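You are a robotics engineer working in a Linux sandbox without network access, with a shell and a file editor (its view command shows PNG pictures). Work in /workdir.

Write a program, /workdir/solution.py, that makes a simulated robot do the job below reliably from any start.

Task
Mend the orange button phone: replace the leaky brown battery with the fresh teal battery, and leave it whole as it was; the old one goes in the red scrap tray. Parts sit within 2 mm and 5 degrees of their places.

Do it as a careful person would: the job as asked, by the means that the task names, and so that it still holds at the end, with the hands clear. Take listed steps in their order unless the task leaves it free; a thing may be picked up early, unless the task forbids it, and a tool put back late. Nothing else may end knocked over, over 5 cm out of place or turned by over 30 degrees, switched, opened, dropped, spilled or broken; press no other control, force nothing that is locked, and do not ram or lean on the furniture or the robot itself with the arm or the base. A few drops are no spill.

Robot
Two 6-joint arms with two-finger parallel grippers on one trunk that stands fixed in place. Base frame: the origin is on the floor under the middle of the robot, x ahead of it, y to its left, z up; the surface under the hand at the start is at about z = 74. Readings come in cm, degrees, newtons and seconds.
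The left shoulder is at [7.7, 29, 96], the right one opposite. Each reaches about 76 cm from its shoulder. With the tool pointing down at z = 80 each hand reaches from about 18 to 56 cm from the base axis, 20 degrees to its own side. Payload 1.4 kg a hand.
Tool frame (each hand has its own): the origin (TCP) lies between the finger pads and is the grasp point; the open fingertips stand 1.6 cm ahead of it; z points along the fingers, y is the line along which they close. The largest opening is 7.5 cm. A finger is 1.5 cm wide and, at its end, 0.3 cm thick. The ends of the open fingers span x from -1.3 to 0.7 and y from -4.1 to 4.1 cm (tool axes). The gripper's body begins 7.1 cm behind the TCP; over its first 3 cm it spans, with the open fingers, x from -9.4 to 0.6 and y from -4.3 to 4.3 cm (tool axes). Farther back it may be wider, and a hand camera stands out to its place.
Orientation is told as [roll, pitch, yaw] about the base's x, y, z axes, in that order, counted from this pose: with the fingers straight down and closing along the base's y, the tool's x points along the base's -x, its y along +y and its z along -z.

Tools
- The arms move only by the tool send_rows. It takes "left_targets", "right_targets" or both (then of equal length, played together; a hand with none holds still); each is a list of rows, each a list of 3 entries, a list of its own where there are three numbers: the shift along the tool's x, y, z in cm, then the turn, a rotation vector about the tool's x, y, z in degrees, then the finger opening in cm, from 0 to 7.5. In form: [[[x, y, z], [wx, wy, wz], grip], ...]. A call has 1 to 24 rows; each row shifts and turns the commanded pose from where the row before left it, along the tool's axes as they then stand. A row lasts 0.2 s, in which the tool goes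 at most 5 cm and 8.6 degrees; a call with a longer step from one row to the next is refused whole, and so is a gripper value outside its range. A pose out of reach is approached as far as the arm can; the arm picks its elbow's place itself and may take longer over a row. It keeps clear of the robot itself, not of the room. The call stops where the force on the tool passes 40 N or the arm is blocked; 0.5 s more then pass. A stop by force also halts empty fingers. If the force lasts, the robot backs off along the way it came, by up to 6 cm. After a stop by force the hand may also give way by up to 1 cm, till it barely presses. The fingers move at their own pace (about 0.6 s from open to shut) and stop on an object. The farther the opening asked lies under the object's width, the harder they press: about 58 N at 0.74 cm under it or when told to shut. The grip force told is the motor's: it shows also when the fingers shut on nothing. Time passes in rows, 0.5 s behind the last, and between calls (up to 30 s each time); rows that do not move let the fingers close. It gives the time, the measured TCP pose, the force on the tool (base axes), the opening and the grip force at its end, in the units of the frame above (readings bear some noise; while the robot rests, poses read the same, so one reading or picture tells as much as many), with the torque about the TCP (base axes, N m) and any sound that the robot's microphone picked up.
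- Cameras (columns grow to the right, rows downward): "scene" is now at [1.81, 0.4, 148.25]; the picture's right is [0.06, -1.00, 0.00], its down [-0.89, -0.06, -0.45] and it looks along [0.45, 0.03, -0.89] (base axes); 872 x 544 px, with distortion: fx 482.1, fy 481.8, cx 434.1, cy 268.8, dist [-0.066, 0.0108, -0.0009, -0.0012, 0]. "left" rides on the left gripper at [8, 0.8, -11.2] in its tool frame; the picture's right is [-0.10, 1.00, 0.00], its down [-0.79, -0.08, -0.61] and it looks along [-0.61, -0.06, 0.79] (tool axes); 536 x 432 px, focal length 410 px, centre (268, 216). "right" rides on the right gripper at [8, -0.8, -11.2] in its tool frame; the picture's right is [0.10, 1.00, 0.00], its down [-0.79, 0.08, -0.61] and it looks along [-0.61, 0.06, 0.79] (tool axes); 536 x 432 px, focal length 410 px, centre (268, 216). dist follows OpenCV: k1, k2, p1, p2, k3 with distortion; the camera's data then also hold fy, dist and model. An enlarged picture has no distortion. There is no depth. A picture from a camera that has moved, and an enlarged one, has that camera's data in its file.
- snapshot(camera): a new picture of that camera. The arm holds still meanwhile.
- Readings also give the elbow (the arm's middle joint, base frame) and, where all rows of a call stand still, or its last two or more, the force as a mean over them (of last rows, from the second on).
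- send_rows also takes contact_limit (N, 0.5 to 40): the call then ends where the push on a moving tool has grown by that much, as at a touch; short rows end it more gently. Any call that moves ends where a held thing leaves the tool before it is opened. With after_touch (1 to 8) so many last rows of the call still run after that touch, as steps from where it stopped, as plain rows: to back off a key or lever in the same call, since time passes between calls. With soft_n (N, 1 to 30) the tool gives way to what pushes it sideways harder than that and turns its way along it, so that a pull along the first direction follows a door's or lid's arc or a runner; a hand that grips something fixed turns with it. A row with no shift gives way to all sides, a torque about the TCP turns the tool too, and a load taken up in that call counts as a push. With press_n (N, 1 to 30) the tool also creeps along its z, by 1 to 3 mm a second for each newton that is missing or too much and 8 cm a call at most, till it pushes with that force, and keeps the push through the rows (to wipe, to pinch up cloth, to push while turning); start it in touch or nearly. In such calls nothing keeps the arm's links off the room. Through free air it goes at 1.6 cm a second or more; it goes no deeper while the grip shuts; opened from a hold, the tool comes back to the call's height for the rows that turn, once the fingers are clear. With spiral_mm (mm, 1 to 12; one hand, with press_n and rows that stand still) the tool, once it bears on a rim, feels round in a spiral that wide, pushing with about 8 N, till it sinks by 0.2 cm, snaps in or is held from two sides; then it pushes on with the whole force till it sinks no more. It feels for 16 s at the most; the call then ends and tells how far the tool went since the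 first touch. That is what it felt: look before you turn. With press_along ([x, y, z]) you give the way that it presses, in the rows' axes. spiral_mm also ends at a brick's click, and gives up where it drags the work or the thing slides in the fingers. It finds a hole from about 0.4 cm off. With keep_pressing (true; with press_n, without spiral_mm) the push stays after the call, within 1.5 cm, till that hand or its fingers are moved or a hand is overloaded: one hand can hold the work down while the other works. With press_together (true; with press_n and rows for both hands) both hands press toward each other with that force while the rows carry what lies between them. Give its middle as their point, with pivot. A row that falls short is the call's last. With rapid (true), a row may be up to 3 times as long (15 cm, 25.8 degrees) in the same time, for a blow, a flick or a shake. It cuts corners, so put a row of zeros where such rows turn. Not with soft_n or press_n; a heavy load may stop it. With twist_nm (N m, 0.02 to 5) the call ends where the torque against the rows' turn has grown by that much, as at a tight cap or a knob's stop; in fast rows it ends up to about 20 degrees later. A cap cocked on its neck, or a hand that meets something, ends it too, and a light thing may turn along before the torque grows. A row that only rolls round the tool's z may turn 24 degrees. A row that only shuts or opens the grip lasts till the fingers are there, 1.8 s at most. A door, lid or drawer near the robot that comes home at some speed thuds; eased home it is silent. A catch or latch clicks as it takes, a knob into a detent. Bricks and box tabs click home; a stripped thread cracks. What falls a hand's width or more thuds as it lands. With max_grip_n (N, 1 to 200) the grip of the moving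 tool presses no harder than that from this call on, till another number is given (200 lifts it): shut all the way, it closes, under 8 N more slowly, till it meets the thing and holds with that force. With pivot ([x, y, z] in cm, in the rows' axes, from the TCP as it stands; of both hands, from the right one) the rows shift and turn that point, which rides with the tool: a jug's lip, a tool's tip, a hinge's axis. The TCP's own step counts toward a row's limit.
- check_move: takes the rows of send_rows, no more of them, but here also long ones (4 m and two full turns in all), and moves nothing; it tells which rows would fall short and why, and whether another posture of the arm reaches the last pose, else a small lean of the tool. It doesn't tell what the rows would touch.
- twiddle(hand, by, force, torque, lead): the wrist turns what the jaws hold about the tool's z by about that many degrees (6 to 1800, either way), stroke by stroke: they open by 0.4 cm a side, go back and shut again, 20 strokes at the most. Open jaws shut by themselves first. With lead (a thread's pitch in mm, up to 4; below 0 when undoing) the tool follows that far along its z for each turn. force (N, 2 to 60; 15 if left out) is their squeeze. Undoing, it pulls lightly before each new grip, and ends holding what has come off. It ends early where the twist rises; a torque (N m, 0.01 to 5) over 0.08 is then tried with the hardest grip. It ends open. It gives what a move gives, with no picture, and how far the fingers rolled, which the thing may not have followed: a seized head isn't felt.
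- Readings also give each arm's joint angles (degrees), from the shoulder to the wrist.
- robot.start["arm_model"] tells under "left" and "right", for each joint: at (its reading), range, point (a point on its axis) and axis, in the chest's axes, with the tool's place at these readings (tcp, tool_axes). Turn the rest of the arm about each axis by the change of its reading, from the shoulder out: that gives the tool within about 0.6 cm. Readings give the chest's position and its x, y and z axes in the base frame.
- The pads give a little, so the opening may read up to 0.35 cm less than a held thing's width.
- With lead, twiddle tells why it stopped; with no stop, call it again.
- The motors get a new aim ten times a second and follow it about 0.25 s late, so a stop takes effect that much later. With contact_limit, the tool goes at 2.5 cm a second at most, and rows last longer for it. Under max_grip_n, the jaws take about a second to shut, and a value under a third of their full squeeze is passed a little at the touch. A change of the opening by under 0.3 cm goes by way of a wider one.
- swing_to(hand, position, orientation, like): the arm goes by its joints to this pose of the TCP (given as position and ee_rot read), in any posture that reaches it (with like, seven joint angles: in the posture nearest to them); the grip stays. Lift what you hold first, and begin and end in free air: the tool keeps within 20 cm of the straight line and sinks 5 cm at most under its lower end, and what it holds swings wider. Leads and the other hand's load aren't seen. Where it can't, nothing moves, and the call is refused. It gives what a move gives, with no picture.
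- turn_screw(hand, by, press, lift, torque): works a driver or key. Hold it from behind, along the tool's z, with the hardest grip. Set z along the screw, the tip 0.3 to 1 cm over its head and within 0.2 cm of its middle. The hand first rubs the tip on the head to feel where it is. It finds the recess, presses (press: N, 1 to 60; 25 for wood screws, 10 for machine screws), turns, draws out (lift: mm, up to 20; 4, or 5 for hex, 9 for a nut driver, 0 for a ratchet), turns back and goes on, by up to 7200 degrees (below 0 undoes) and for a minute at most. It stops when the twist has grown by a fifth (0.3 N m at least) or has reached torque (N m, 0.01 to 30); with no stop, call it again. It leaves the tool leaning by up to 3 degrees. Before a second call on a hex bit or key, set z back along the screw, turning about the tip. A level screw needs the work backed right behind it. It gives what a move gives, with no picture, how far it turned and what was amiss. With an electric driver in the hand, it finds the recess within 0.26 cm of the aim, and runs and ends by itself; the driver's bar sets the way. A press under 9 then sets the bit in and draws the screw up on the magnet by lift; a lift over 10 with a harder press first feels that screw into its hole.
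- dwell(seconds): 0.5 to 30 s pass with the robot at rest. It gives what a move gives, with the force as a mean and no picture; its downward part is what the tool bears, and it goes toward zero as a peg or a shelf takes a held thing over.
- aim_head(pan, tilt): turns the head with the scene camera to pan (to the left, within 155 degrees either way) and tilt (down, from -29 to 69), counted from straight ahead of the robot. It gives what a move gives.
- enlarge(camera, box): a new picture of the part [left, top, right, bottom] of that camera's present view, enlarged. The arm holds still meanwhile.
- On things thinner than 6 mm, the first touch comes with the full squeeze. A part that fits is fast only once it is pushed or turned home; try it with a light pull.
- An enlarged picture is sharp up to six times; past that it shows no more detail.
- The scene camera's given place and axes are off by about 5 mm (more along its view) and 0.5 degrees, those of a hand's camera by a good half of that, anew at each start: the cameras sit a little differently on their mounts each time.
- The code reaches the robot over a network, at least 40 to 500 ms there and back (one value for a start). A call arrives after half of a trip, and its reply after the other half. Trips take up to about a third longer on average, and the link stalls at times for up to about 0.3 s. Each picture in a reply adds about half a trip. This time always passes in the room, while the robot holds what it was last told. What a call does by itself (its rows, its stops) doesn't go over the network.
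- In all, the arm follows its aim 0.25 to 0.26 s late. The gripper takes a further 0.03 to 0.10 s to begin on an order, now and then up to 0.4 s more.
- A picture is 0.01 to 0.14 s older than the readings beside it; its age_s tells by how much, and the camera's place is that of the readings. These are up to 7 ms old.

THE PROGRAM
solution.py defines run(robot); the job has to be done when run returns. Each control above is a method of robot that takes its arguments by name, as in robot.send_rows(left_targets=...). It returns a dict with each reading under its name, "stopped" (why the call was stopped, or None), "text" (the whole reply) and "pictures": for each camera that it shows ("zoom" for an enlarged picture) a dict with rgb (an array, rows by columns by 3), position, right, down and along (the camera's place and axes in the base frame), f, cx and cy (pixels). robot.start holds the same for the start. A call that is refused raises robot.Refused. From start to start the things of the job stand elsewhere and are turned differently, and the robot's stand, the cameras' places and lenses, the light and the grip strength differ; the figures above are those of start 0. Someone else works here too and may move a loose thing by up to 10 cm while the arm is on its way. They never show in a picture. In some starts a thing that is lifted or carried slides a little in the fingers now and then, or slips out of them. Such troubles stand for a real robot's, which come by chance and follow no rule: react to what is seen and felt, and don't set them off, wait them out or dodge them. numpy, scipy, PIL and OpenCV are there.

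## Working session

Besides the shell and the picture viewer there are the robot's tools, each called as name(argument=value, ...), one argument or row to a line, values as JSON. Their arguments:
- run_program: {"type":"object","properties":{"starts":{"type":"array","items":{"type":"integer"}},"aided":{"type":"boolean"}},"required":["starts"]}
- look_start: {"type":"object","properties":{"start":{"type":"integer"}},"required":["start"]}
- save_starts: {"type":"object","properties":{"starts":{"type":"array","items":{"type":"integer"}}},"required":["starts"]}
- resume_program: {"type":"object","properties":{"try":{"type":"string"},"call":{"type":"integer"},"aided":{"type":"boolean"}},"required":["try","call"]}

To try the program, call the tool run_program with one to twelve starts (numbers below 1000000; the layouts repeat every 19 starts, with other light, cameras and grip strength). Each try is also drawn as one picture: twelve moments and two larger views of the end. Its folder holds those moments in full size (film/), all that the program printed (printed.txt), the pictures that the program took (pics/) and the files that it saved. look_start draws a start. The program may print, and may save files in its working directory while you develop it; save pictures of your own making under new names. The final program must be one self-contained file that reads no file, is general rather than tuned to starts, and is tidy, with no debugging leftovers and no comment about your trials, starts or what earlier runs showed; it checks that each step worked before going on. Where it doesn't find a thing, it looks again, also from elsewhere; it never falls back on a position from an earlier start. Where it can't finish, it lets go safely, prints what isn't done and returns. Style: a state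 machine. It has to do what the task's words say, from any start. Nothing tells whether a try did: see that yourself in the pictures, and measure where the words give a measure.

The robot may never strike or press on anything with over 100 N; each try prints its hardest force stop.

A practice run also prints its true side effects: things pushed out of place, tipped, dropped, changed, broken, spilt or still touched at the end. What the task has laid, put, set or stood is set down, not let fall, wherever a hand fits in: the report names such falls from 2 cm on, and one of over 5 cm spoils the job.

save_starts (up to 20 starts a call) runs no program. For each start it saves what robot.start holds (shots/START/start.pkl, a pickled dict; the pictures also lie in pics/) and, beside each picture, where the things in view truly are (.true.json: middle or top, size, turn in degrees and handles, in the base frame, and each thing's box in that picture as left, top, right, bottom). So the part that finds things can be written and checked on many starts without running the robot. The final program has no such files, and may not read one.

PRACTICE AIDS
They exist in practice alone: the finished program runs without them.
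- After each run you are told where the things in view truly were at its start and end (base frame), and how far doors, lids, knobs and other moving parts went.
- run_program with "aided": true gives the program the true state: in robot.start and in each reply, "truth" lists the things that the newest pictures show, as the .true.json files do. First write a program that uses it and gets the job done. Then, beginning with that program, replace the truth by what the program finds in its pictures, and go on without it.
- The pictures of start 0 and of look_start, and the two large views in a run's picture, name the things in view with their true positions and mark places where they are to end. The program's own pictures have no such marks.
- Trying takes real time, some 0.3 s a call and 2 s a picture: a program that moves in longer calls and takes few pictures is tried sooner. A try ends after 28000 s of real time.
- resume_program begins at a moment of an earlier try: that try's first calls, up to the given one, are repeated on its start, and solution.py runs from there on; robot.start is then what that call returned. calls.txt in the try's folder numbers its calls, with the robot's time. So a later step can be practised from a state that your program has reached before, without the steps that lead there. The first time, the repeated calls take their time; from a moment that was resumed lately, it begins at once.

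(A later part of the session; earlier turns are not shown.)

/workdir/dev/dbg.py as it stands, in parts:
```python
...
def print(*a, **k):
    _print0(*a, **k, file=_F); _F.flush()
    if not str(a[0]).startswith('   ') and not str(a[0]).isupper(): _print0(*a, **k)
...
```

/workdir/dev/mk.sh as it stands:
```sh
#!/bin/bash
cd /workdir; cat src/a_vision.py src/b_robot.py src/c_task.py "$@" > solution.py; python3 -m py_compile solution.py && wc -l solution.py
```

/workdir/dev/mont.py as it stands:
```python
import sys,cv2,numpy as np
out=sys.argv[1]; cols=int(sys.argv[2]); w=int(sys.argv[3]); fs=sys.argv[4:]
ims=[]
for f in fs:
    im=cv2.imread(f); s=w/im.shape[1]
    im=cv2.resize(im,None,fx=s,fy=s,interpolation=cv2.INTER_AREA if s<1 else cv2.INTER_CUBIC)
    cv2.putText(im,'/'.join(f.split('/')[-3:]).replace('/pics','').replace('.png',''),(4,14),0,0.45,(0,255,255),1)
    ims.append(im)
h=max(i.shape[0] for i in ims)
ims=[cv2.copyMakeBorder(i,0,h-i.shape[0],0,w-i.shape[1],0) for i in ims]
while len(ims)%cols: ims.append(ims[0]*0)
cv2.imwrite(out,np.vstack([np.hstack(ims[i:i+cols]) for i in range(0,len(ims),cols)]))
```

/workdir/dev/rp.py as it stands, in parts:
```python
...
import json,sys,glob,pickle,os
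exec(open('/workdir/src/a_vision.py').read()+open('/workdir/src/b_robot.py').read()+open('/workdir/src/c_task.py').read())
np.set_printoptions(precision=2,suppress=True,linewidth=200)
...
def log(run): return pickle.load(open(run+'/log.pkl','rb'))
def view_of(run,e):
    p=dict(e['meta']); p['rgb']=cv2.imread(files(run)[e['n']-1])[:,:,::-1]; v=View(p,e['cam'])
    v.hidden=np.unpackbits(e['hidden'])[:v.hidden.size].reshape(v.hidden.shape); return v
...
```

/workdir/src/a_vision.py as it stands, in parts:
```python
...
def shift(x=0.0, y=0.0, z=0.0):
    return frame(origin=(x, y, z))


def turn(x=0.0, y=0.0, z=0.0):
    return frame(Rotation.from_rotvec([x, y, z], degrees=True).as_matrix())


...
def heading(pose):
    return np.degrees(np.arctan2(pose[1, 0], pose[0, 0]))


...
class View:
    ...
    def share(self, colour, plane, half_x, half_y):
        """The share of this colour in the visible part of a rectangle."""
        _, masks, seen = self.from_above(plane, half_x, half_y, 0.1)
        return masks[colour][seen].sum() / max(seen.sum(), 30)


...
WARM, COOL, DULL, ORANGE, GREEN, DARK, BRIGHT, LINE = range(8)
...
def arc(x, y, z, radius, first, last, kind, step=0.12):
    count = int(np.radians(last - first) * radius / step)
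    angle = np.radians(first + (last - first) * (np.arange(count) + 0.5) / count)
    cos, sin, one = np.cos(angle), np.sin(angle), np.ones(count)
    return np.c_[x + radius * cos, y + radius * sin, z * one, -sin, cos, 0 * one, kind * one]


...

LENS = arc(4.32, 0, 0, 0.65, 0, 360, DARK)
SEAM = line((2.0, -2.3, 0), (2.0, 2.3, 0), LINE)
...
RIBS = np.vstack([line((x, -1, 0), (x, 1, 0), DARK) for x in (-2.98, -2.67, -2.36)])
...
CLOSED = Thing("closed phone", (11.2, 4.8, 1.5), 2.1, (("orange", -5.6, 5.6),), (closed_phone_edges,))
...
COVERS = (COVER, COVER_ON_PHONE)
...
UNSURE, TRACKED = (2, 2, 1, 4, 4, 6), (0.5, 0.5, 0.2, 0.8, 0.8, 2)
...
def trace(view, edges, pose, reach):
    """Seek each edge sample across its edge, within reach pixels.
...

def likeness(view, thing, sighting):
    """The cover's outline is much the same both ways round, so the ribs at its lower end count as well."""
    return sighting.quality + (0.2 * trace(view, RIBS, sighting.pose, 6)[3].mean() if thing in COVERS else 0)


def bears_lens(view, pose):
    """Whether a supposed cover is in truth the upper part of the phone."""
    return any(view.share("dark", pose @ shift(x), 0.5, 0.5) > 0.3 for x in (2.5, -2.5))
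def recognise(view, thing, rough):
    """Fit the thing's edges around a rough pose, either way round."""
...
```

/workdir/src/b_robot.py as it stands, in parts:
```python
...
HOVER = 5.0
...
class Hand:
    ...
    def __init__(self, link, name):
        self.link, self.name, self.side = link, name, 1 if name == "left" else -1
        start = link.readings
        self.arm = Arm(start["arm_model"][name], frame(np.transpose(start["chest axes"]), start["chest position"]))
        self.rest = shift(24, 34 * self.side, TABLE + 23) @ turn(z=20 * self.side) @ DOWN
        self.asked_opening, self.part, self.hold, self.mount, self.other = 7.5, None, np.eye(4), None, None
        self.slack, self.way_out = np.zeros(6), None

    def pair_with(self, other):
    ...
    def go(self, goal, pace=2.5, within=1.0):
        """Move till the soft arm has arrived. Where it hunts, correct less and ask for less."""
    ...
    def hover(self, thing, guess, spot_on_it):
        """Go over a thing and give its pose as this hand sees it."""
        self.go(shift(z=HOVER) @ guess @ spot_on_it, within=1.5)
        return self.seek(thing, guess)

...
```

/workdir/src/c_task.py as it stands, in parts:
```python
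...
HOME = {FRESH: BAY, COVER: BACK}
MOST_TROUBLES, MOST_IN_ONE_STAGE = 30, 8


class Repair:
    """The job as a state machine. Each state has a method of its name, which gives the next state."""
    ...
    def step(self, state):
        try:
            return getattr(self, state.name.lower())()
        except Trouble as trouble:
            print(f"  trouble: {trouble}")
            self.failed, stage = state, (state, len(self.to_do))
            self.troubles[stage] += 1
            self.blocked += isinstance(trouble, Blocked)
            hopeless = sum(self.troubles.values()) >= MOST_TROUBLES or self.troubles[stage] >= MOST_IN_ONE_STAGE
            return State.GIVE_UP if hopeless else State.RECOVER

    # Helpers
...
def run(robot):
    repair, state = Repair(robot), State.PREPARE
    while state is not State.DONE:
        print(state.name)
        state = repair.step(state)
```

View /workdir/runs/060_start5013/film.png

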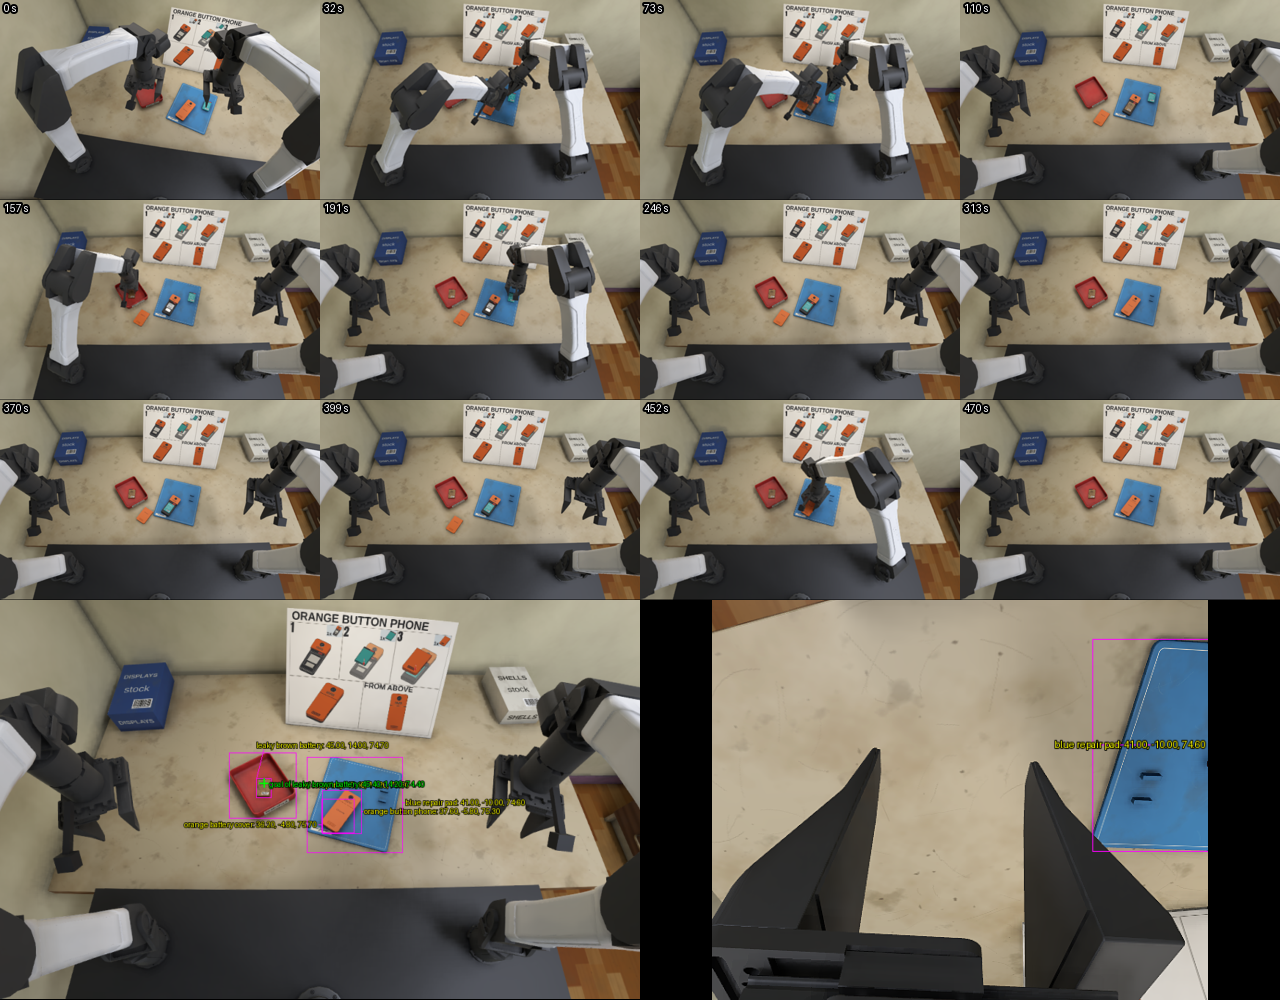

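```bash
cd /workdir && ls runs/060_start5013/pics/*.png | xargs -n1 basename | tr '\n' ' '; echo; sed -n 185,225p runs/060_start5013/calls.txt | tr '\n' ';'; echo;  ls runs/060_start5016/pics/*.png | xargs -n1 basename | tr '\n' ' '
```

```text
000_left.png 000_right.png 000_scene.png 003_right.png 007_left.png 009_scene.png 011_scene.png 012_zoom.png 015_right.png 019_left.png 021_left.png 024_left.png 026_left.png 028_left.png 031_left.png 034_left.png 035_right.png 039_right.png 041_right.png 061_left.png 064_left.png 065_left.png 083_scene.png 085_scene.png 086_zoom.png 087_zoom.png 090_scene.png 091_zoom.png 094_left.png 096_left.png 098_left.png 101_left.png 103_left.png 105_left.png 109_left.png 112_left.png 115_left.png 116_left.png 134_left.png 139_scene.png 141_scene.png 142_zoom.png 143_zoom.png 146_scene.png 147_zoom.png 149_right.png 151_right.png 154_right.png 156_right.png 158_right.png 160_right.png 162_right.png 164_right.png 168_right.png 170_right.png 172_right.png 173_right.png 174_right.png 177_right.png 179_right.png 181_right.png 183_right.png 185_right.png 187_right.png 190_right.png 193_right.png 197_scene.png 199_scene.png 200_zoom.png 201_zoom.png 203_scene.png 204_zoom.png 206_right.png 207_right.png 209_right.png 212_right.png 214_right.png 217_right.png 219_right.png 221_right.png 222_right.png 223_right.png 226_right.png 228_right.png 230_right.png 232_right.png 234_right.png 236_right.png 238_right.png 241_right.png 243_right.png 244_right.png 246_right.png 248_right.png 250_right.png 259_scene.png 261_scene.png 262_zoom.png 264_scene.png 265_zoom.png 267_right.png 269_right.png 271_right.png 273_right.png 277_right.png 279_right.png 281_right.png 282_right.png 299_scene.png 301_scene.png 302_zoom.png 303_zoom.png 305_scene.png 306_zoom.png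 308_right.png 309_right.png 311_right.png 315_scene.png 317_scene.png 318_zoom.png 319_zoom.png 321_scene.png 322_zoom.png 324_right.png 325_right.png 327_right.png 329_right.png 331_right.png 333_right.png 335_right.png 338_right.png 341_right.png 343_right.png 345_right.png 346_right.png 347_right.png 349_right.png 351_right.png 353_right.png 355_right.png 357_right.png 358_right.png 361_right.png 363_right.png 370_scene.png 372_scene.png 373_zoom.png 
185 262.3 s send_rows;186 262.6 s snapshot;187 263.8 s send_rows;188 266.6 s send_rows;189 266.9 s snapshot;190 269.4 s send_rows;191 269.7 s snapshot;192 272.5 s send_rows;193 272.9 s snapshot;194 273.4 s snapshot;195 273.9 s snapshot;196 276.2 s send_rows;197 276.5 s snapshot;198 278.1 s send_rows;199 278.4 s snapshot;200 280.0 s send_rows;201 280.3 s snapshot;202 281.9 s send_rows;203 282.3 s snapshot;204 283.9 s send_rows;205 284.2 s snapshot;206 285.8 s send_rows;207 286.1 s snapshot;208 287.8 s send_rows;209 288.1 s snapshot;210 289.8 s send_rows;211 290.1 s snapshot;212 291.8 s send_rows;213 292.1 s snapshot;214 292.7 s snapshot;215 294.3 s send_rows;216 294.6 s snapshot;217 296.3 s send_rows;218 296.6 s snapshot;219 298.2 s send_rows;220 298.6 s snapshot;221 300.3 s send_rows;222 302.1 s send_rows;223 303.7 s send_rows;224 304.9 s send_rows;225 306.5 s send_rows;
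000_left.png 000_right.png 000_scene.png 003_right.png 007_left.png 009_scene.png 011_scene.png 012_zoom.png 014_right.png 018_left.png 021_left.png 023_left.png 025_left.png 027_left.png 030_left.png 032_left.png 035_left.png 036_right.png 040_right.png 061_left.png 064_left.png 065_left.png 085_scene.png 087_scene.png 088_zoom.png 089_zoom.png 091_scene.png 092_zoom.png 095_left.png 097_left.png 099_left.png 102_left.png 104_left.png 106_left.png 110_left.png 112_left.png 115_left.png 116_left.png 131_left.png 135_scene.png 137_scene.png 138_zoom.png 139_zoom.png 141_scene.png 142_zoom.png 144_right.png 148_scene.png 150_scene.png 151_zoom.png 152_zoom.png 154_scene.png 155_zoom.png 157_right.png 159_right.png 162_right.png 164_right.png 167_right.png 169_right.png 171_right.png 172_right.png 173_right.png 176_right.png 178_right.png 180_right.png 182_right.png 184_right.png 186_right.png 188_right.png 191_right.png 194_right.png 198_scene.png 200_scene.png 201_zoom.png 202_zoom.png 204_scene.png 205_zoom.png 207_left.png 208_left.png 210_left.png 212_left.png 215_left.png 217_left.png 220_left.png 222_left.png 229_scene.png 231_scene.png 232_zoom.png 233_zoom.png 235_scene.png 236_zoom.png 238_left.png 241_left.png 244_left.png 246_left.png 256_scene.png 258_scene.png 259_zoom.png 260_zoom.png 262_scene.png 263_zoom.png 265_right.png 266_right.png 268_right.png 270_right.png 272_right.png 274_right.png 276_right.png 278_right.png 282_right.png 284_right.png 286_right.png 287_right.png 288_right.png 290_right.png 292_right.png 294_right.png 296_right.png 297_right.png 299_right.png 301_right.png 309_scene.png 311_scene.png 312_zoom.png 
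```

```bash
cd /workdir && sed -n 219,236p runs/060_start5013/calls.txt | tr '\n' ';'; d=runs/060_start5013/pics; e=runs/060_start5016/pics; python3 dev/mont.py v/a.jpg 4 400 $d/243_right.png $d/250_right.png $d/262_zoom.png $d/373_zoom.png $d/273_right.png $d/277_right.png $d/279_right.png $d/311_right.png $e/139_zoom.png $e/152_zoom.png $e/222_left.png $e/236_zoom.png
```

```text
219 298.2 s send_rows;220 298.6 s snapshot;221 300.3 s send_rows;222 302.1 s send_rows;223 303.7 s send_rows;224 304.9 s send_rows;225 306.5 s send_rows;226 309.5 s send_rows;227 310.8 s aim_head;228 311.1 s snapshot;229 312.9 s aim_head;230 313.2 s snapshot;231 313.9 s enlarge;232 318.3 s aim_head;233 318.6 s snapshot;234 319.3 s enlarge;235 325.5 s send_rows;236 325.8 s snapshot;
```

View /workdir/v/a.jpg

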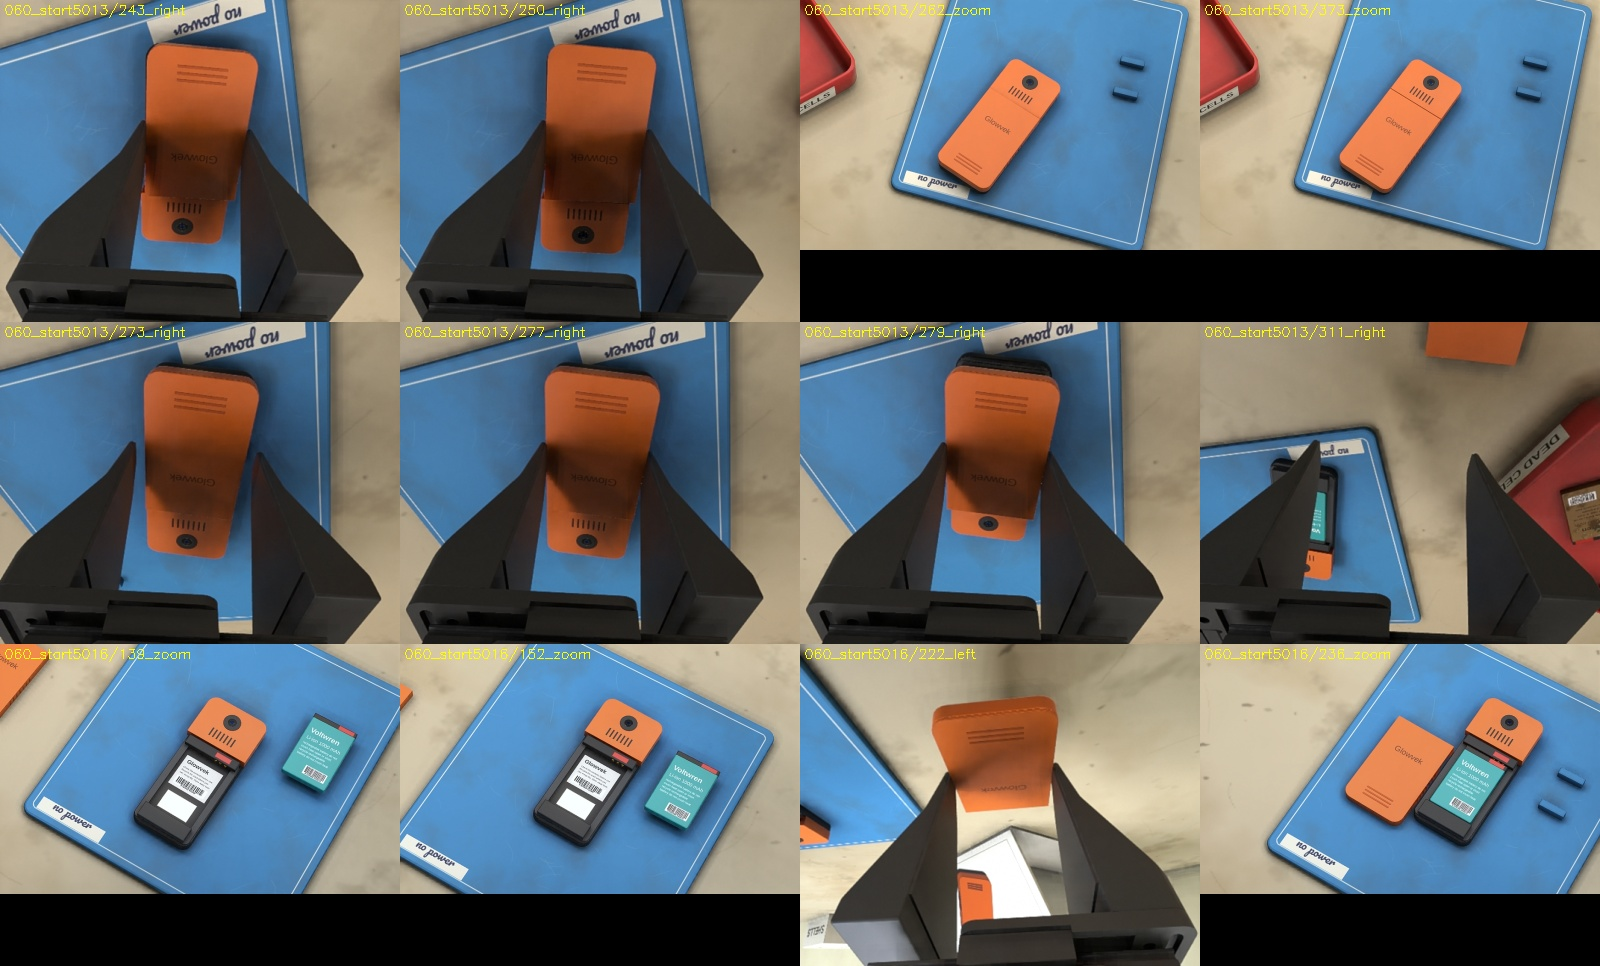

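```bash
cd /workdir && python3 - <<'E'
import sys; sys.path.insert(0,'dev'); from ed import Ed
with Ed('src/a_vision.py') as e:
    e.rep('''def likeness(view, thing, sighting):
    """The cover's outline is much the same both ways round, so the ribs at its lower end count as well."""
    return sighting.quality + (0.2 * trace(view, RIBS, sighting.pose, 6)[3].mean() if thing in COVERS else 0)
''','''def likeness(view, thing, sighting):
    """Outlines are much the same both ways round, so the phone's lens and the cover's ribs count as well."""
    if thing is CLOSED:
        head, foot = (view.share("dark", sighting.pose @ shift(x), 0.4, 0.4) for x in (LENS_X, -LENS_X))
        return sighting.quality + 0.3 * (head - foot)
    return sighting.quality + (0.2 * trace(view, RIBS, sighting.pose, 6)[3].mean() if thing in COVERS else 0)
''')
    e.rep('''LENS = arc(4.32, 0, 0, 0.65, 0, 360, DARK)''','''LENS_X = 4.32
LENS = arc(LENS_X, 0, 0, 0.65, 0, 360, DARK)''')
with Ed('src/b_robot.py') as e:
    e.rep('''        self.slack, self.way_out = np.zeros(6), None
''','''        self.slack, self.way_out, self.hover_height = np.zeros(6), None, HOVER
''')
    e.rep('''        self.go(shift(z=HOVER) @ guess @ spot_on_it, within=1.5)''','''        self.go(shift(z=self.hover_height) @ guess @ spot_on_it, within=1.5)''')
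with Ed('src/c_task.py') as e:
    e.rep('''MOST_TROUBLES, MOST_IN_ONE_STAGE = 30, 8
''','''MOST_TROUBLES, MOST_IN_ONE_STAGE = 30, 8
# Where a stage keeps failing, the hands look from these heights in turn.
HOVER_HEIGHTS = (HOVER, HOVER, HOVER - 1.2, HOVER + 1.5)
''')
    e.rep('''            self.blocked += isinstance(trouble, Blocked)
''','''            self.blocked += isinstance(trouble, Blocked)
            for hand in self.hands:
                hand.hover_height = HOVER_HEIGHTS[self.troubles[stage] % len(HOVER_HEIGHTS)]
''')
E
cat > dev/t91.py <<'E'
exec(open('/workdir/dev/rp.py').read())
from multiprocessing import Pool
def one(run):
    out=[]
    try: L=log(run)
    except Exception: return out
    done=set()
    for e in L:
        if e['thing']!='closed phone' or e['q']<0.8 or e['n'] in done: continue
        if e['kind']=='follow' and tuple(e['doubt'])!=UNSURE: continue
        done.add(e['n'])
        try: v=view_of(run,e)
        except Exception: continue
        p=e['pose']
        head,foot=(v.share('dark',p@shift(x),.4,.4) for x in (LENS_X,-LENS_X))
        rough=shift(*p[:3,3])@turn(z=heading(p))
        s=recognise(v,CLOSED,rough)
        out.append((run[-13:],e['n'],e['kind'],round(e['q'],2),round(head,2),round(foot,2),round(s.quality,2),round(heading(p)),round(heading(s.pose))))
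    return out
runs=sorted(r for r in glob.glob('runs/0[56]*') if os.path.exists(r+'/log.pkl') and os.path.isdir(r+'/pics'))
with Pool(os.cpu_count()) as P: R=[x for o in P.map(one,runs) for x in o]
print(len(runs),len(R)); a=np.array([r[3:] for r in R],float)
print('head pct',np.percentile(a[:,1],[0,1,5,25,50]),'foot',np.percentile(a[:,2],[50,95,99,100]))
for r in R:
    if abs(r[-1])>90 or abs(r[-2])>90 or r[4]<0.3 or r[5]>0.1: print(r)
E
nproc; OMP_NUM_THREADS=1 timeout 550 python3 dev/t91.py | head -60
```

```text
2
3 32
head pct [0.   0.   0.   0.61 0.86] foot [0.   0.9  0.92 0.92]
('061_start5012', 7, 'recognise', np.float64(0.98), np.float64(0.0), np.float64(0.81), np.float64(0.96), 166, -14)
('061_start5012', 12, 'recognise', np.float64(1.0), np.float64(0.0), np.float64(0.84), np.float64(0.96), 166, -14)
('061_start5012', 17, 'recognise', np.float64(1.0), np.float64(0.0), np.float64(0.83), np.float64(0.95), 166, -14)
('061_start5012', 22, 'recognise', np.float64(1.0), np.float64(0.0), np.float64(0.91), np.float64(0.97), 166, -14)
('061_start5012', 27, 'recognise', np.float64(1.0), np.float64(0.0), np.float64(0.86), np.float64(0.96), 166, -14)
('061_start5012', 32, 'recognise', np.float64(1.0), np.float64(0.0), np.float64(0.92), np.float64(0.95), 166, -14)
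('061_start5012', 37, 'recognise', np.float64(1.0), np.float64(0.0), np.float64(0.78), np.float64(0.97), 165, -14)
('061_start5012', 42, 'recognise', np.float64(1.0), np.float64(0.0), np.float64(0.89), np.float64(0.96), 165, -14)
```

```bash
cd /workdir && dev/mk.sh dev/dbg.py; df -h /workdir | tail -1; cat dev/sum.py | head -40
```

```text
1489 solution.py
/dev/vda        252G  4.4G   77G   6% /
import sys,re,glob,numpy as np
runs=sorted(sum((glob.glob('/workdir/runs/%s*'%a) for a in sys.argv[1:]),[]),key=lambda r:(r.split('/')[-1][:3],int(r.split('start')[1])))
AB=dict(PREPARE='P',SURVEY='s',LIFT_COVER='LIFT',FIND_PART='s',DRAW_CLEAR='DRAW',TAKE_PART='take',PUT_ASIDE='aside',SCRAP_OLD='SCRAP',SEAT_FRESH='FRESH',SEAT_COVER='COVER',FASTEN_COVER='FAST',INSPECT='I',RECOVER='REC',GIVE_UP='GIVEUP')
for r in runs:
    out=[];cur=None;T={};chk=[];fm=0;ph=[]
    for l in open(r+'/log.txt'):
        l=l.rstrip()
        if l in AB: cur=[AB[l],0,'']; out.append(cur)
        elif ' nudge<' in l or '<nudge<' in l: cur[1]+=1
        if 'heard' in l: cur[2]+='('+','.join(re.findall(r"heard: ([^']*)",l))+')'
        if 'leant' in l: cur[2]+='{LEANT}'
        if 'out of reach' in l and 'trouble' not in l: cur[2]+='{REACH}'
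        if 'lift_off<seat' in l and not cur[2].endswith('^'): cur[2]+='^'
        if l.startswith('  trouble'): cur[2]+='[!'+l[11:60]+']'
        m=re.match(r'\s+TRUE (.*?) \[(.*?)\] (\S+) (\S+)',l)
        if m:
            T[m[1]]=(np.array(eval(m[2])),float(m[3]),float(m[4]))
            if m[1]=='orange button phone': ph.append(T[m[1]][0])
        m=re.search(r' F \[(.*?)\]',l)
        if m: fm=max(fm,np.linalg.norm(eval(m[1])))
        if 'ERR' in l and 'check_battery' in l: chk.append(np.array(l.split('[')[1].split(']')[0].split(),float))
    s=int(r.split('start')[1])
    print('%s L%d:'%(r.split('/')[-1],s%19),' '.join(a+(str(n) if n else '')+x for a,n,x in out if a not in 'Ps' or x),'| F%.0f'%fm,'ph%.1f'%np.linalg.norm(ph[-1]-ph[0]) if ph else '')
```

run_program(
  starts=[5012,6000,6001,6002,6003,6004,6005,6006,6007,6008,6009,6010],
  aided=true,
)

```text
start 5012: the program ran to its end; ended at 259 s after 201 calls; force stops 0; side effects: none; picture: runs/062_start5012/film.png
truly, at the start (base frame, cm): orange button phone middle [40.7, -4.9, 75.3], turned -104.0 degrees; fresh teal battery middle [39.6, -15.9, 75.6], turned -103.0 degrees; orange battery cover middle [39.0, -4.5, 75.7], turned -104.0 degrees; scrap top [28.8, 18.3, 74.4], turned -67.0 degrees; red scrap tray middle [28.8, 18.3, 75.5], turned -67.0 degrees; blue repair pad middle [38.1, -9.1, 74.6], turned -103.0 degrees; battery leaflet middle [65.6, -21.7, 87.3], turned -88.0 degrees
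truly, at the end (base frame, cm): orange button phone middle [41.1, -3.8, 75.3], turned -105.0 degrees; orange battery cover middle [39.3, -3.3, 75.7], turned -105.0 degrees; leaky brown battery middle [30.1, 17.5, 74.7], turned -45.0 degrees; scrap top [28.8, 18.3, 74.4], turned -67.0 degrees; red scrap tray middle [28.8, 18.3, 75.5], turned -67.0 degrees; blue repair pad middle [38.1, -9.1, 74.6], turned -103.0 degrees; battery leaflet middle [65.6, -21.7, 87.3], turned -88.0 degrees
The phone has its fresh battery and is closed; the old battery is in the scrap tray.
pictures 81

start 6000: the program ran to its end; ended at 277 s after 210 calls; force stops 0; side effects: none; picture: runs/062_start6000/film.png
truly, at the start (base frame, cm): orange button phone middle [40.7, -4.9, 75.3], turned -104.0 degrees; fresh teal battery middle [39.6, -15.9, 75.6], turned -103.0 degrees; orange battery cover middle [39.0, -4.5, 75.7], turned -104.0 degrees; scrap top [28.8, 18.3, 74.4], turned -67.0 degrees; blue repair pad middle [38.1, -9.1, 74.6], turned -103.0 degrees; red scrap tray middle [28.8, 18.3, 75.5], turned -67.0 degrees; battery leaflet middle [65.6, -21.7, 87.3], turned -88.0 degrees
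truly, at the end (base frame, cm): orange button phone middle [40.8, -3.5, 75.3], turned -105.0 degrees; orange battery cover middle [39.0, -3.0, 75.7], turned -105.0 degrees; leaky brown battery middle [29.6, 17.7, 74.7], turned -45.0 degrees; scrap top [28.8, 18.3, 74.4], turned -67.0 degrees; red scrap tray middle [28.8, 18.3, 75.5], turned -67.0 degrees; blue repair pad middle [38.1, -9.1, 74.6], turned -103.0 degrees; battery leaflet middle [65.6, -21.7, 87.3], turned -88.0 degrees
The phone has its fresh battery and is closed; the old battery is in the scrap tray.
pictures 85

start 6001: the program ran to its end; ended at 264 s after 219 calls; force stops 0; side effects: none; picture: runs/062_start6001/film.png
truly, at the start (base frame, cm): orange button phone middle [38.1, -6.4, 75.3], turned -121.0 degrees; fresh teal battery middle [42.1, -16.7, 75.6], turned -107.0 degrees; orange battery cover middle [36.6, -5.5, 75.7], turned -121.0 degrees; scrap top [45.4, 14.2, 74.4], turned -58.0 degrees; red scrap tray middle [45.4, 14.2, 75.5], turned -58.0 degrees; blue repair pad middle [41.0, -9.9, 74.6], turned -107.0 degrees; battery leaflet middle [73.2, -12.9, 87.3], turned -97.0 degrees
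truly, at the end (base frame, cm): orange button phone middle [37.9, -5.8, 75.3], turned -123.0 degrees; orange battery cover middle [36.4, -4.9, 75.7], turned -123.0 degrees; leaky brown battery middle [45.7, 14.3, 74.7], turned -91.0 degrees; scrap top [45.4, 14.2, 74.4], turned -58.0 degrees; blue repair pad middle [41.0, -9.9, 74.6], turned -107.0 degrees; red scrap tray middle [45.4, 14.2, 75.5], turned -58.0 degrees
The phone has its fresh battery and is closed; the old battery is in the scrap tray.
pictures 89

start 6002: the program ran to its end; ended at 307 s after 216 calls; force stops 0; side effects: none; picture: runs/062_start6002/film.png
truly, at the start (base frame, cm): orange button phone middle [37.3, -4.2, 75.3], turned -113.0 degrees; fresh teal battery middle [39.4, -13.2, 75.6], turned -122.0 degrees; orange battery cover middle [35.6, -3.5, 75.7], turned -113.0 degrees; scrap top [35.1, 17.3, 74.4], turned -87.0 degrees; red scrap tray middle [35.1, 17.3, 75.5], turned -87.0 degrees; blue repair pad middle [40.2, -6.3, 74.6], turned -122.0 degrees; battery leaflet middle [68.5, -5.6, 87.3], turned -85.0 degrees
truly, at the end (base frame, cm): orange button phone middle [37.4, -3.0, 75.3], turned -113.0 degrees; orange battery cover middle [35.7, -2.3, 75.7], turned -113.0 degrees; leaky brown battery middle [36.0, 17.8, 74.7], turned -90.0 degrees; scrap top [35.1, 17.3, 74.4], turned -87.0 degrees; red scrap tray middle [35.1, 17.3, 75.5], turned -87.0 degrees; blue repair pad middle [40.2, -6.3, 74.6], turned -122.0 degrees
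  trouble: the old battery left the fingers
The phone has its fresh battery and is closed; the old battery is in the scrap tray.
pictures 88

start 6003: the program ran to its end; ended at 282 s after 201 calls; force stops 0; side effects: none; picture: runs/062_start6003/film.png
truly, at the start (base frame, cm): orange button phone middle [41.6, -17.7, 75.3], turned -97.0 degrees; fresh teal battery middle [41.4, -25.3, 75.6], turned -107.0 degrees; orange battery cover middle [39.8, -17.5, 75.7], turned -97.0 degrees; scrap top [35.8, 15.9, 74.4], turned -72.0 degrees; red scrap tray middle [35.8, 15.9, 75.5], turned -72.0 degrees; blue repair pad middle [40.4, -18.5, 74.6], turned -107.0 degrees; battery leaflet middle [68.1, -9.5, 87.3], turned -94.0 degrees
truly, at the end (base frame, cm): orange button phone middle [42.1, -19.6, 75.3], turned -87.0 degrees; orange battery cover middle [40.3, -19.7, 75.7], turned -87.0 degrees; leaky brown battery middle [36.1, 16.8, 74.7], turned -41.0 degrees; scrap top [35.8, 15.9, 74.4], turned -72.0 degrees; red scrap tray middle [35.8, 15.9, 75.5], turned -72.0 degrees; blue repair pad middle [40.4, -18.5, 74.6], turned -107.0 degrees
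The phone has its fresh battery and is closed; the old battery is in the scrap tray.
pictures 80

start 6004: the program ran to its end; ended at 268 s after 201 calls; force stops 0; side effects: none; picture: runs/062_start6004/film.png
truly, at the start (base frame, cm): orange button phone middle [37.4, -5.7, 75.3], turned -124.0 degrees; fresh teal battery middle [38.5, -13.6, 75.6], turned -122.0 degrees; orange battery cover middle [35.9, -4.7, 75.7], turned -124.0 degrees; scrap top [33.9, 23.1, 74.4], turned -90.0 degrees; red scrap tray middle [33.9, 23.1, 75.5], turned -90.0 degrees; blue repair pad middle [39.2, -6.7, 74.6], turned -122.0 degrees; battery leaflet middle [71.4, -16.7, 87.3], turned -77.0 degrees
truly, at the end (base frame, cm): orange button phone middle [37.0, -5.2, 75.3], turned -124.0 degrees; orange battery cover middle [35.5, -4.2, 75.7], turned -124.0 degrees; leaky brown battery middle [35.5, 22.8, 74.7], turned -91.0 degrees; scrap top [33.9, 23.1, 74.4], turned -90.0 degrees; red scrap tray middle [33.9, 23.1, 75.5], turned -90.0 degrees; blue repair pad middle [39.1, -6.7, 74.6], turned -122.0 degrees
The phone has its fresh battery and is closed; the old battery is in the scrap tray.
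pictures 82

start 6005: the program ran to its end; ended at 345 s after 212 calls; force stops 0; side effects: none; picture: runs/062_start6005/film.png
truly, at the start (base frame, cm): orange button phone middle [37.1, -4.2, 75.3], turned -127.0 degrees; fresh teal battery middle [37.8, -16.9, 75.6], turned -115.0 degrees; orange battery cover middle [35.7, -3.2, 75.7], turned -127.0 degrees; scrap top [27.7, 19.2, 74.4], turned -91.0 degrees; red scrap tray middle [27.7, 19.2, 75.5], turned -91.0 degrees; blue repair pad middle [37.7, -10.0, 74.6], turned -115.0 degrees; battery leaflet middle [69.7, -0.2, 87.3], turned -95.0 degrees
truly, at the end (base frame, cm): orange button phone middle [37.4, -2.9, 75.3], turned -129.0 degrees; orange battery cover middle [36.0, -1.8, 75.7], turned -129.0 degrees; leaky brown battery middle [27.2, 19.9, 74.7], turned -139.0 degrees; scrap top [27.7, 19.2, 74.4], turned -91.0 degrees; red scrap tray middle [27.7, 19.2, 75.5], turned -91.0 degrees; blue repair pad middle [37.7, -10.0, 74.6], turned -115.0 degrees
The phone has its fresh battery and is closed; the old battery is in the scrap tray.
pictures 86

start 6006: the program ran to its end; ended at 246 s after 207 calls; force stops 0; side effects: none; picture: runs/062_start6006/film.png
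truly, at the start (base frame, cm): orange button phone middle [42.8, -2.8, 75.3], turned -113.0 degrees; fresh teal battery middle [46.6, -13.8, 75.6], turned -98.0 degrees; orange battery cover middle [41.2, -2.1, 75.7], turned -113.0 degrees; scrap top [56.4, 14.7, 74.4], turned -77.0 degrees; blue repair pad middle [44.5, -7.2, 74.6], turned -98.0 degrees; red scrap tray middle [56.4, 14.7, 75.5], turned -77.0 degrees
truly, at the end (base frame, cm): orange button phone middle [42.6, -1.4, 75.3], turned -118.0 degrees; orange battery cover middle [41.0, -0.6, 75.7], turned -118.0 degrees; leaky brown battery middle [58.9, 15.3, 74.7], turned -92.0 degrees; scrap top [56.4, 14.7, 74.4], turned -77.0 degrees; blue repair pad middle [44.5, -7.2, 74.6], turned -98.0 degrees; red scrap tray middle [56.4, 14.7, 75.5], turned -77.0 degrees
The phone has its fresh battery and is closed; the old battery is in the scrap tray.
pictures 85

start 6007: the program ran to its end; ended at 245 s after 204 calls; force stops 0; side effects: none; picture: runs/062_start6007/film.png
truly, at the start (base frame, cm): orange button phone middle [38.1, -11.9, 75.3], turned -75.0 degrees; fresh teal battery middle [39.3, -17.6, 75.6], turned -72.0 degrees; orange battery cover middle [36.4, -12.4, 75.7], turned -75.0 degrees; scrap top [37.7, 18.1, 74.4], turned -111.0 degrees; blue repair pad middle [34.5, -12.6, 74.6], turned -72.0 degrees; red scrap tray middle [37.7, 18.1, 75.5], turned -111.0 degrees; battery leaflet middle [63.7, -12.1, 87.3], turned -87.0 degrees
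truly, at the end (base frame, cm): orange button phone middle [37.6, -11.5, 75.3], turned -75.0 degrees; orange battery cover middle [35.8, -12.0, 75.7], turned -75.0 degrees; leaky brown battery middle [38.6, 18.3, 74.7], turned -90.0 degrees; scrap top [37.8, 18.1, 74.4], turned -112.0 degrees; red scrap tray middle [37.8, 18.1, 75.5], turned -112.0 degrees; blue repair pad middle [34.5, -12.6, 74.6], turned -72.0 degrees
The phone has its fresh battery and is closed; the old battery is in the scrap tray.
pictures 82

start 6008: the program ran to its end; ended at 242 s after 202 calls; force stops 0; side effects: none; picture: runs/062_start6008/film.png
truly, at the start (base frame, cm): orange button phone middle [38.1, -7.1, 75.3], turned -136.0 degrees; fresh teal battery middle [38.9, -19.4, 75.6], turned -118.0 degrees; orange battery cover middle [36.8, -5.9, 75.7], turned -136.0 degrees; blue repair pad middle [39.1, -12.5, 74.6], turned -118.0 degrees; red scrap tray middle [45.0, 19.9, 75.5], turned -127.0 degrees; battery leaflet middle [69.5, -14.0, 87.3], turned -92.0 degrees
truly, at the end (base frame, cm): orange button phone middle [38.2, -5.7, 75.3], turned -146.0 degrees; orange battery cover middle [37.2, -4.2, 75.7], turned -146.0 degrees; leaky brown battery middle [45.5, 20.2, 74.7], turned -87.0 degrees; scrap top [45.0, 19.9, 74.4], turned -127.0 degrees; red scrap tray middle [45.0, 19.9, 75.5], turned -127.0 degrees; blue repair pad middle [39.1, -12.5, 74.6], turned -118.0 degrees
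The phone has its fresh battery and is closed; the old battery is in the scrap tray.
pictures 81

start 6009: the program ran to its end; ended at 448 s after 375 calls; force stops 0; side effects: none; picture: runs/062_start6009/film.png
truly, at the start (base frame, cm): orange button phone middle [42.8, -4.7, 75.3], turned -71.0 degrees; fresh teal battery middle [47.5, -12.9, 75.6], turned -59.0 degrees; orange battery cover middle [41.1, -5.3, 75.7], turned -71.0 degrees; scrap top [48.6, 25.4, 74.4], turned -63.0 degrees; blue repair pad middle [41.7, -9.1, 74.6], turned -59.0 degrees; red scrap tray middle [48.6, 25.4, 75.5], turned -63.0 degrees; battery leaflet middle [74.7, 4.0, 87.3], turned -92.0 degrees
truly, at the end (base frame, cm): orange button phone middle [42.8, -5.9, 75.3], turned -64.0 degrees; orange battery cover middle [41.2, -6.7, 75.7], turned -64.0 degrees; leaky brown battery middle [49.7, 25.3, 74.7], turned -91.0 degrees; scrap top [48.6, 25.4, 74.4], turned -63.0 degrees; red scrap tray middle [48.6, 25.4, 75.5], turned -63.0 degrees; blue repair pad middle [41.8, -9.1, 74.6], turned -59.0 degrees
  trouble: the cover's catch does not take
  trouble: the fresh battery does not lie in its bay
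The phone has its fresh battery and is closed; the old battery is in the scrap tray.
pictures 155

start 6010: the program ran to its end; ended at 307 s after 203 calls; force stops 0; side effects: none; picture: runs/062_start6010/film.png
truly, at the start (base frame, cm): orange button phone middle [41.1, -11.3, 75.3], turned -71.0 degrees; fresh teal battery middle [49.3, -21.3, 75.6], turned -81.0 degrees; orange battery cover middle [39.4, -11.9, 75.7], turned -71.0 degrees; scrap top [33.2, 10.1, 74.4], turned -92.0 degrees; red scrap tray middle [33.2, 10.1, 75.5], turned -92.0 degrees; blue repair pad middle [45.4, -15.6, 74.6], turned -81.0 degrees
truly, at the end (base frame, cm): orange button phone middle [41.3, -12.4, 75.3], turned -71.0 degrees; fresh teal battery middle [39.9, -12.9, 75.6], turned -71.0 degrees; orange battery cover middle [39.7, -13.0, 75.7], turned -71.0 degrees; leaky brown battery middle [34.4, 11.1, 74.7], turned -139.0 degrees; scrap top [33.2, 10.1, 74.4], turned -92.0 degrees; red scrap tray middle [33.2, 10.1, 75.5], turned -92.0 degrees; blue repair pad middle [45.4, -15.6, 74.6], turned -81.0 degrees
The phone has its fresh battery and is closed; the old battery is in the scrap tray.
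pictures 80
```

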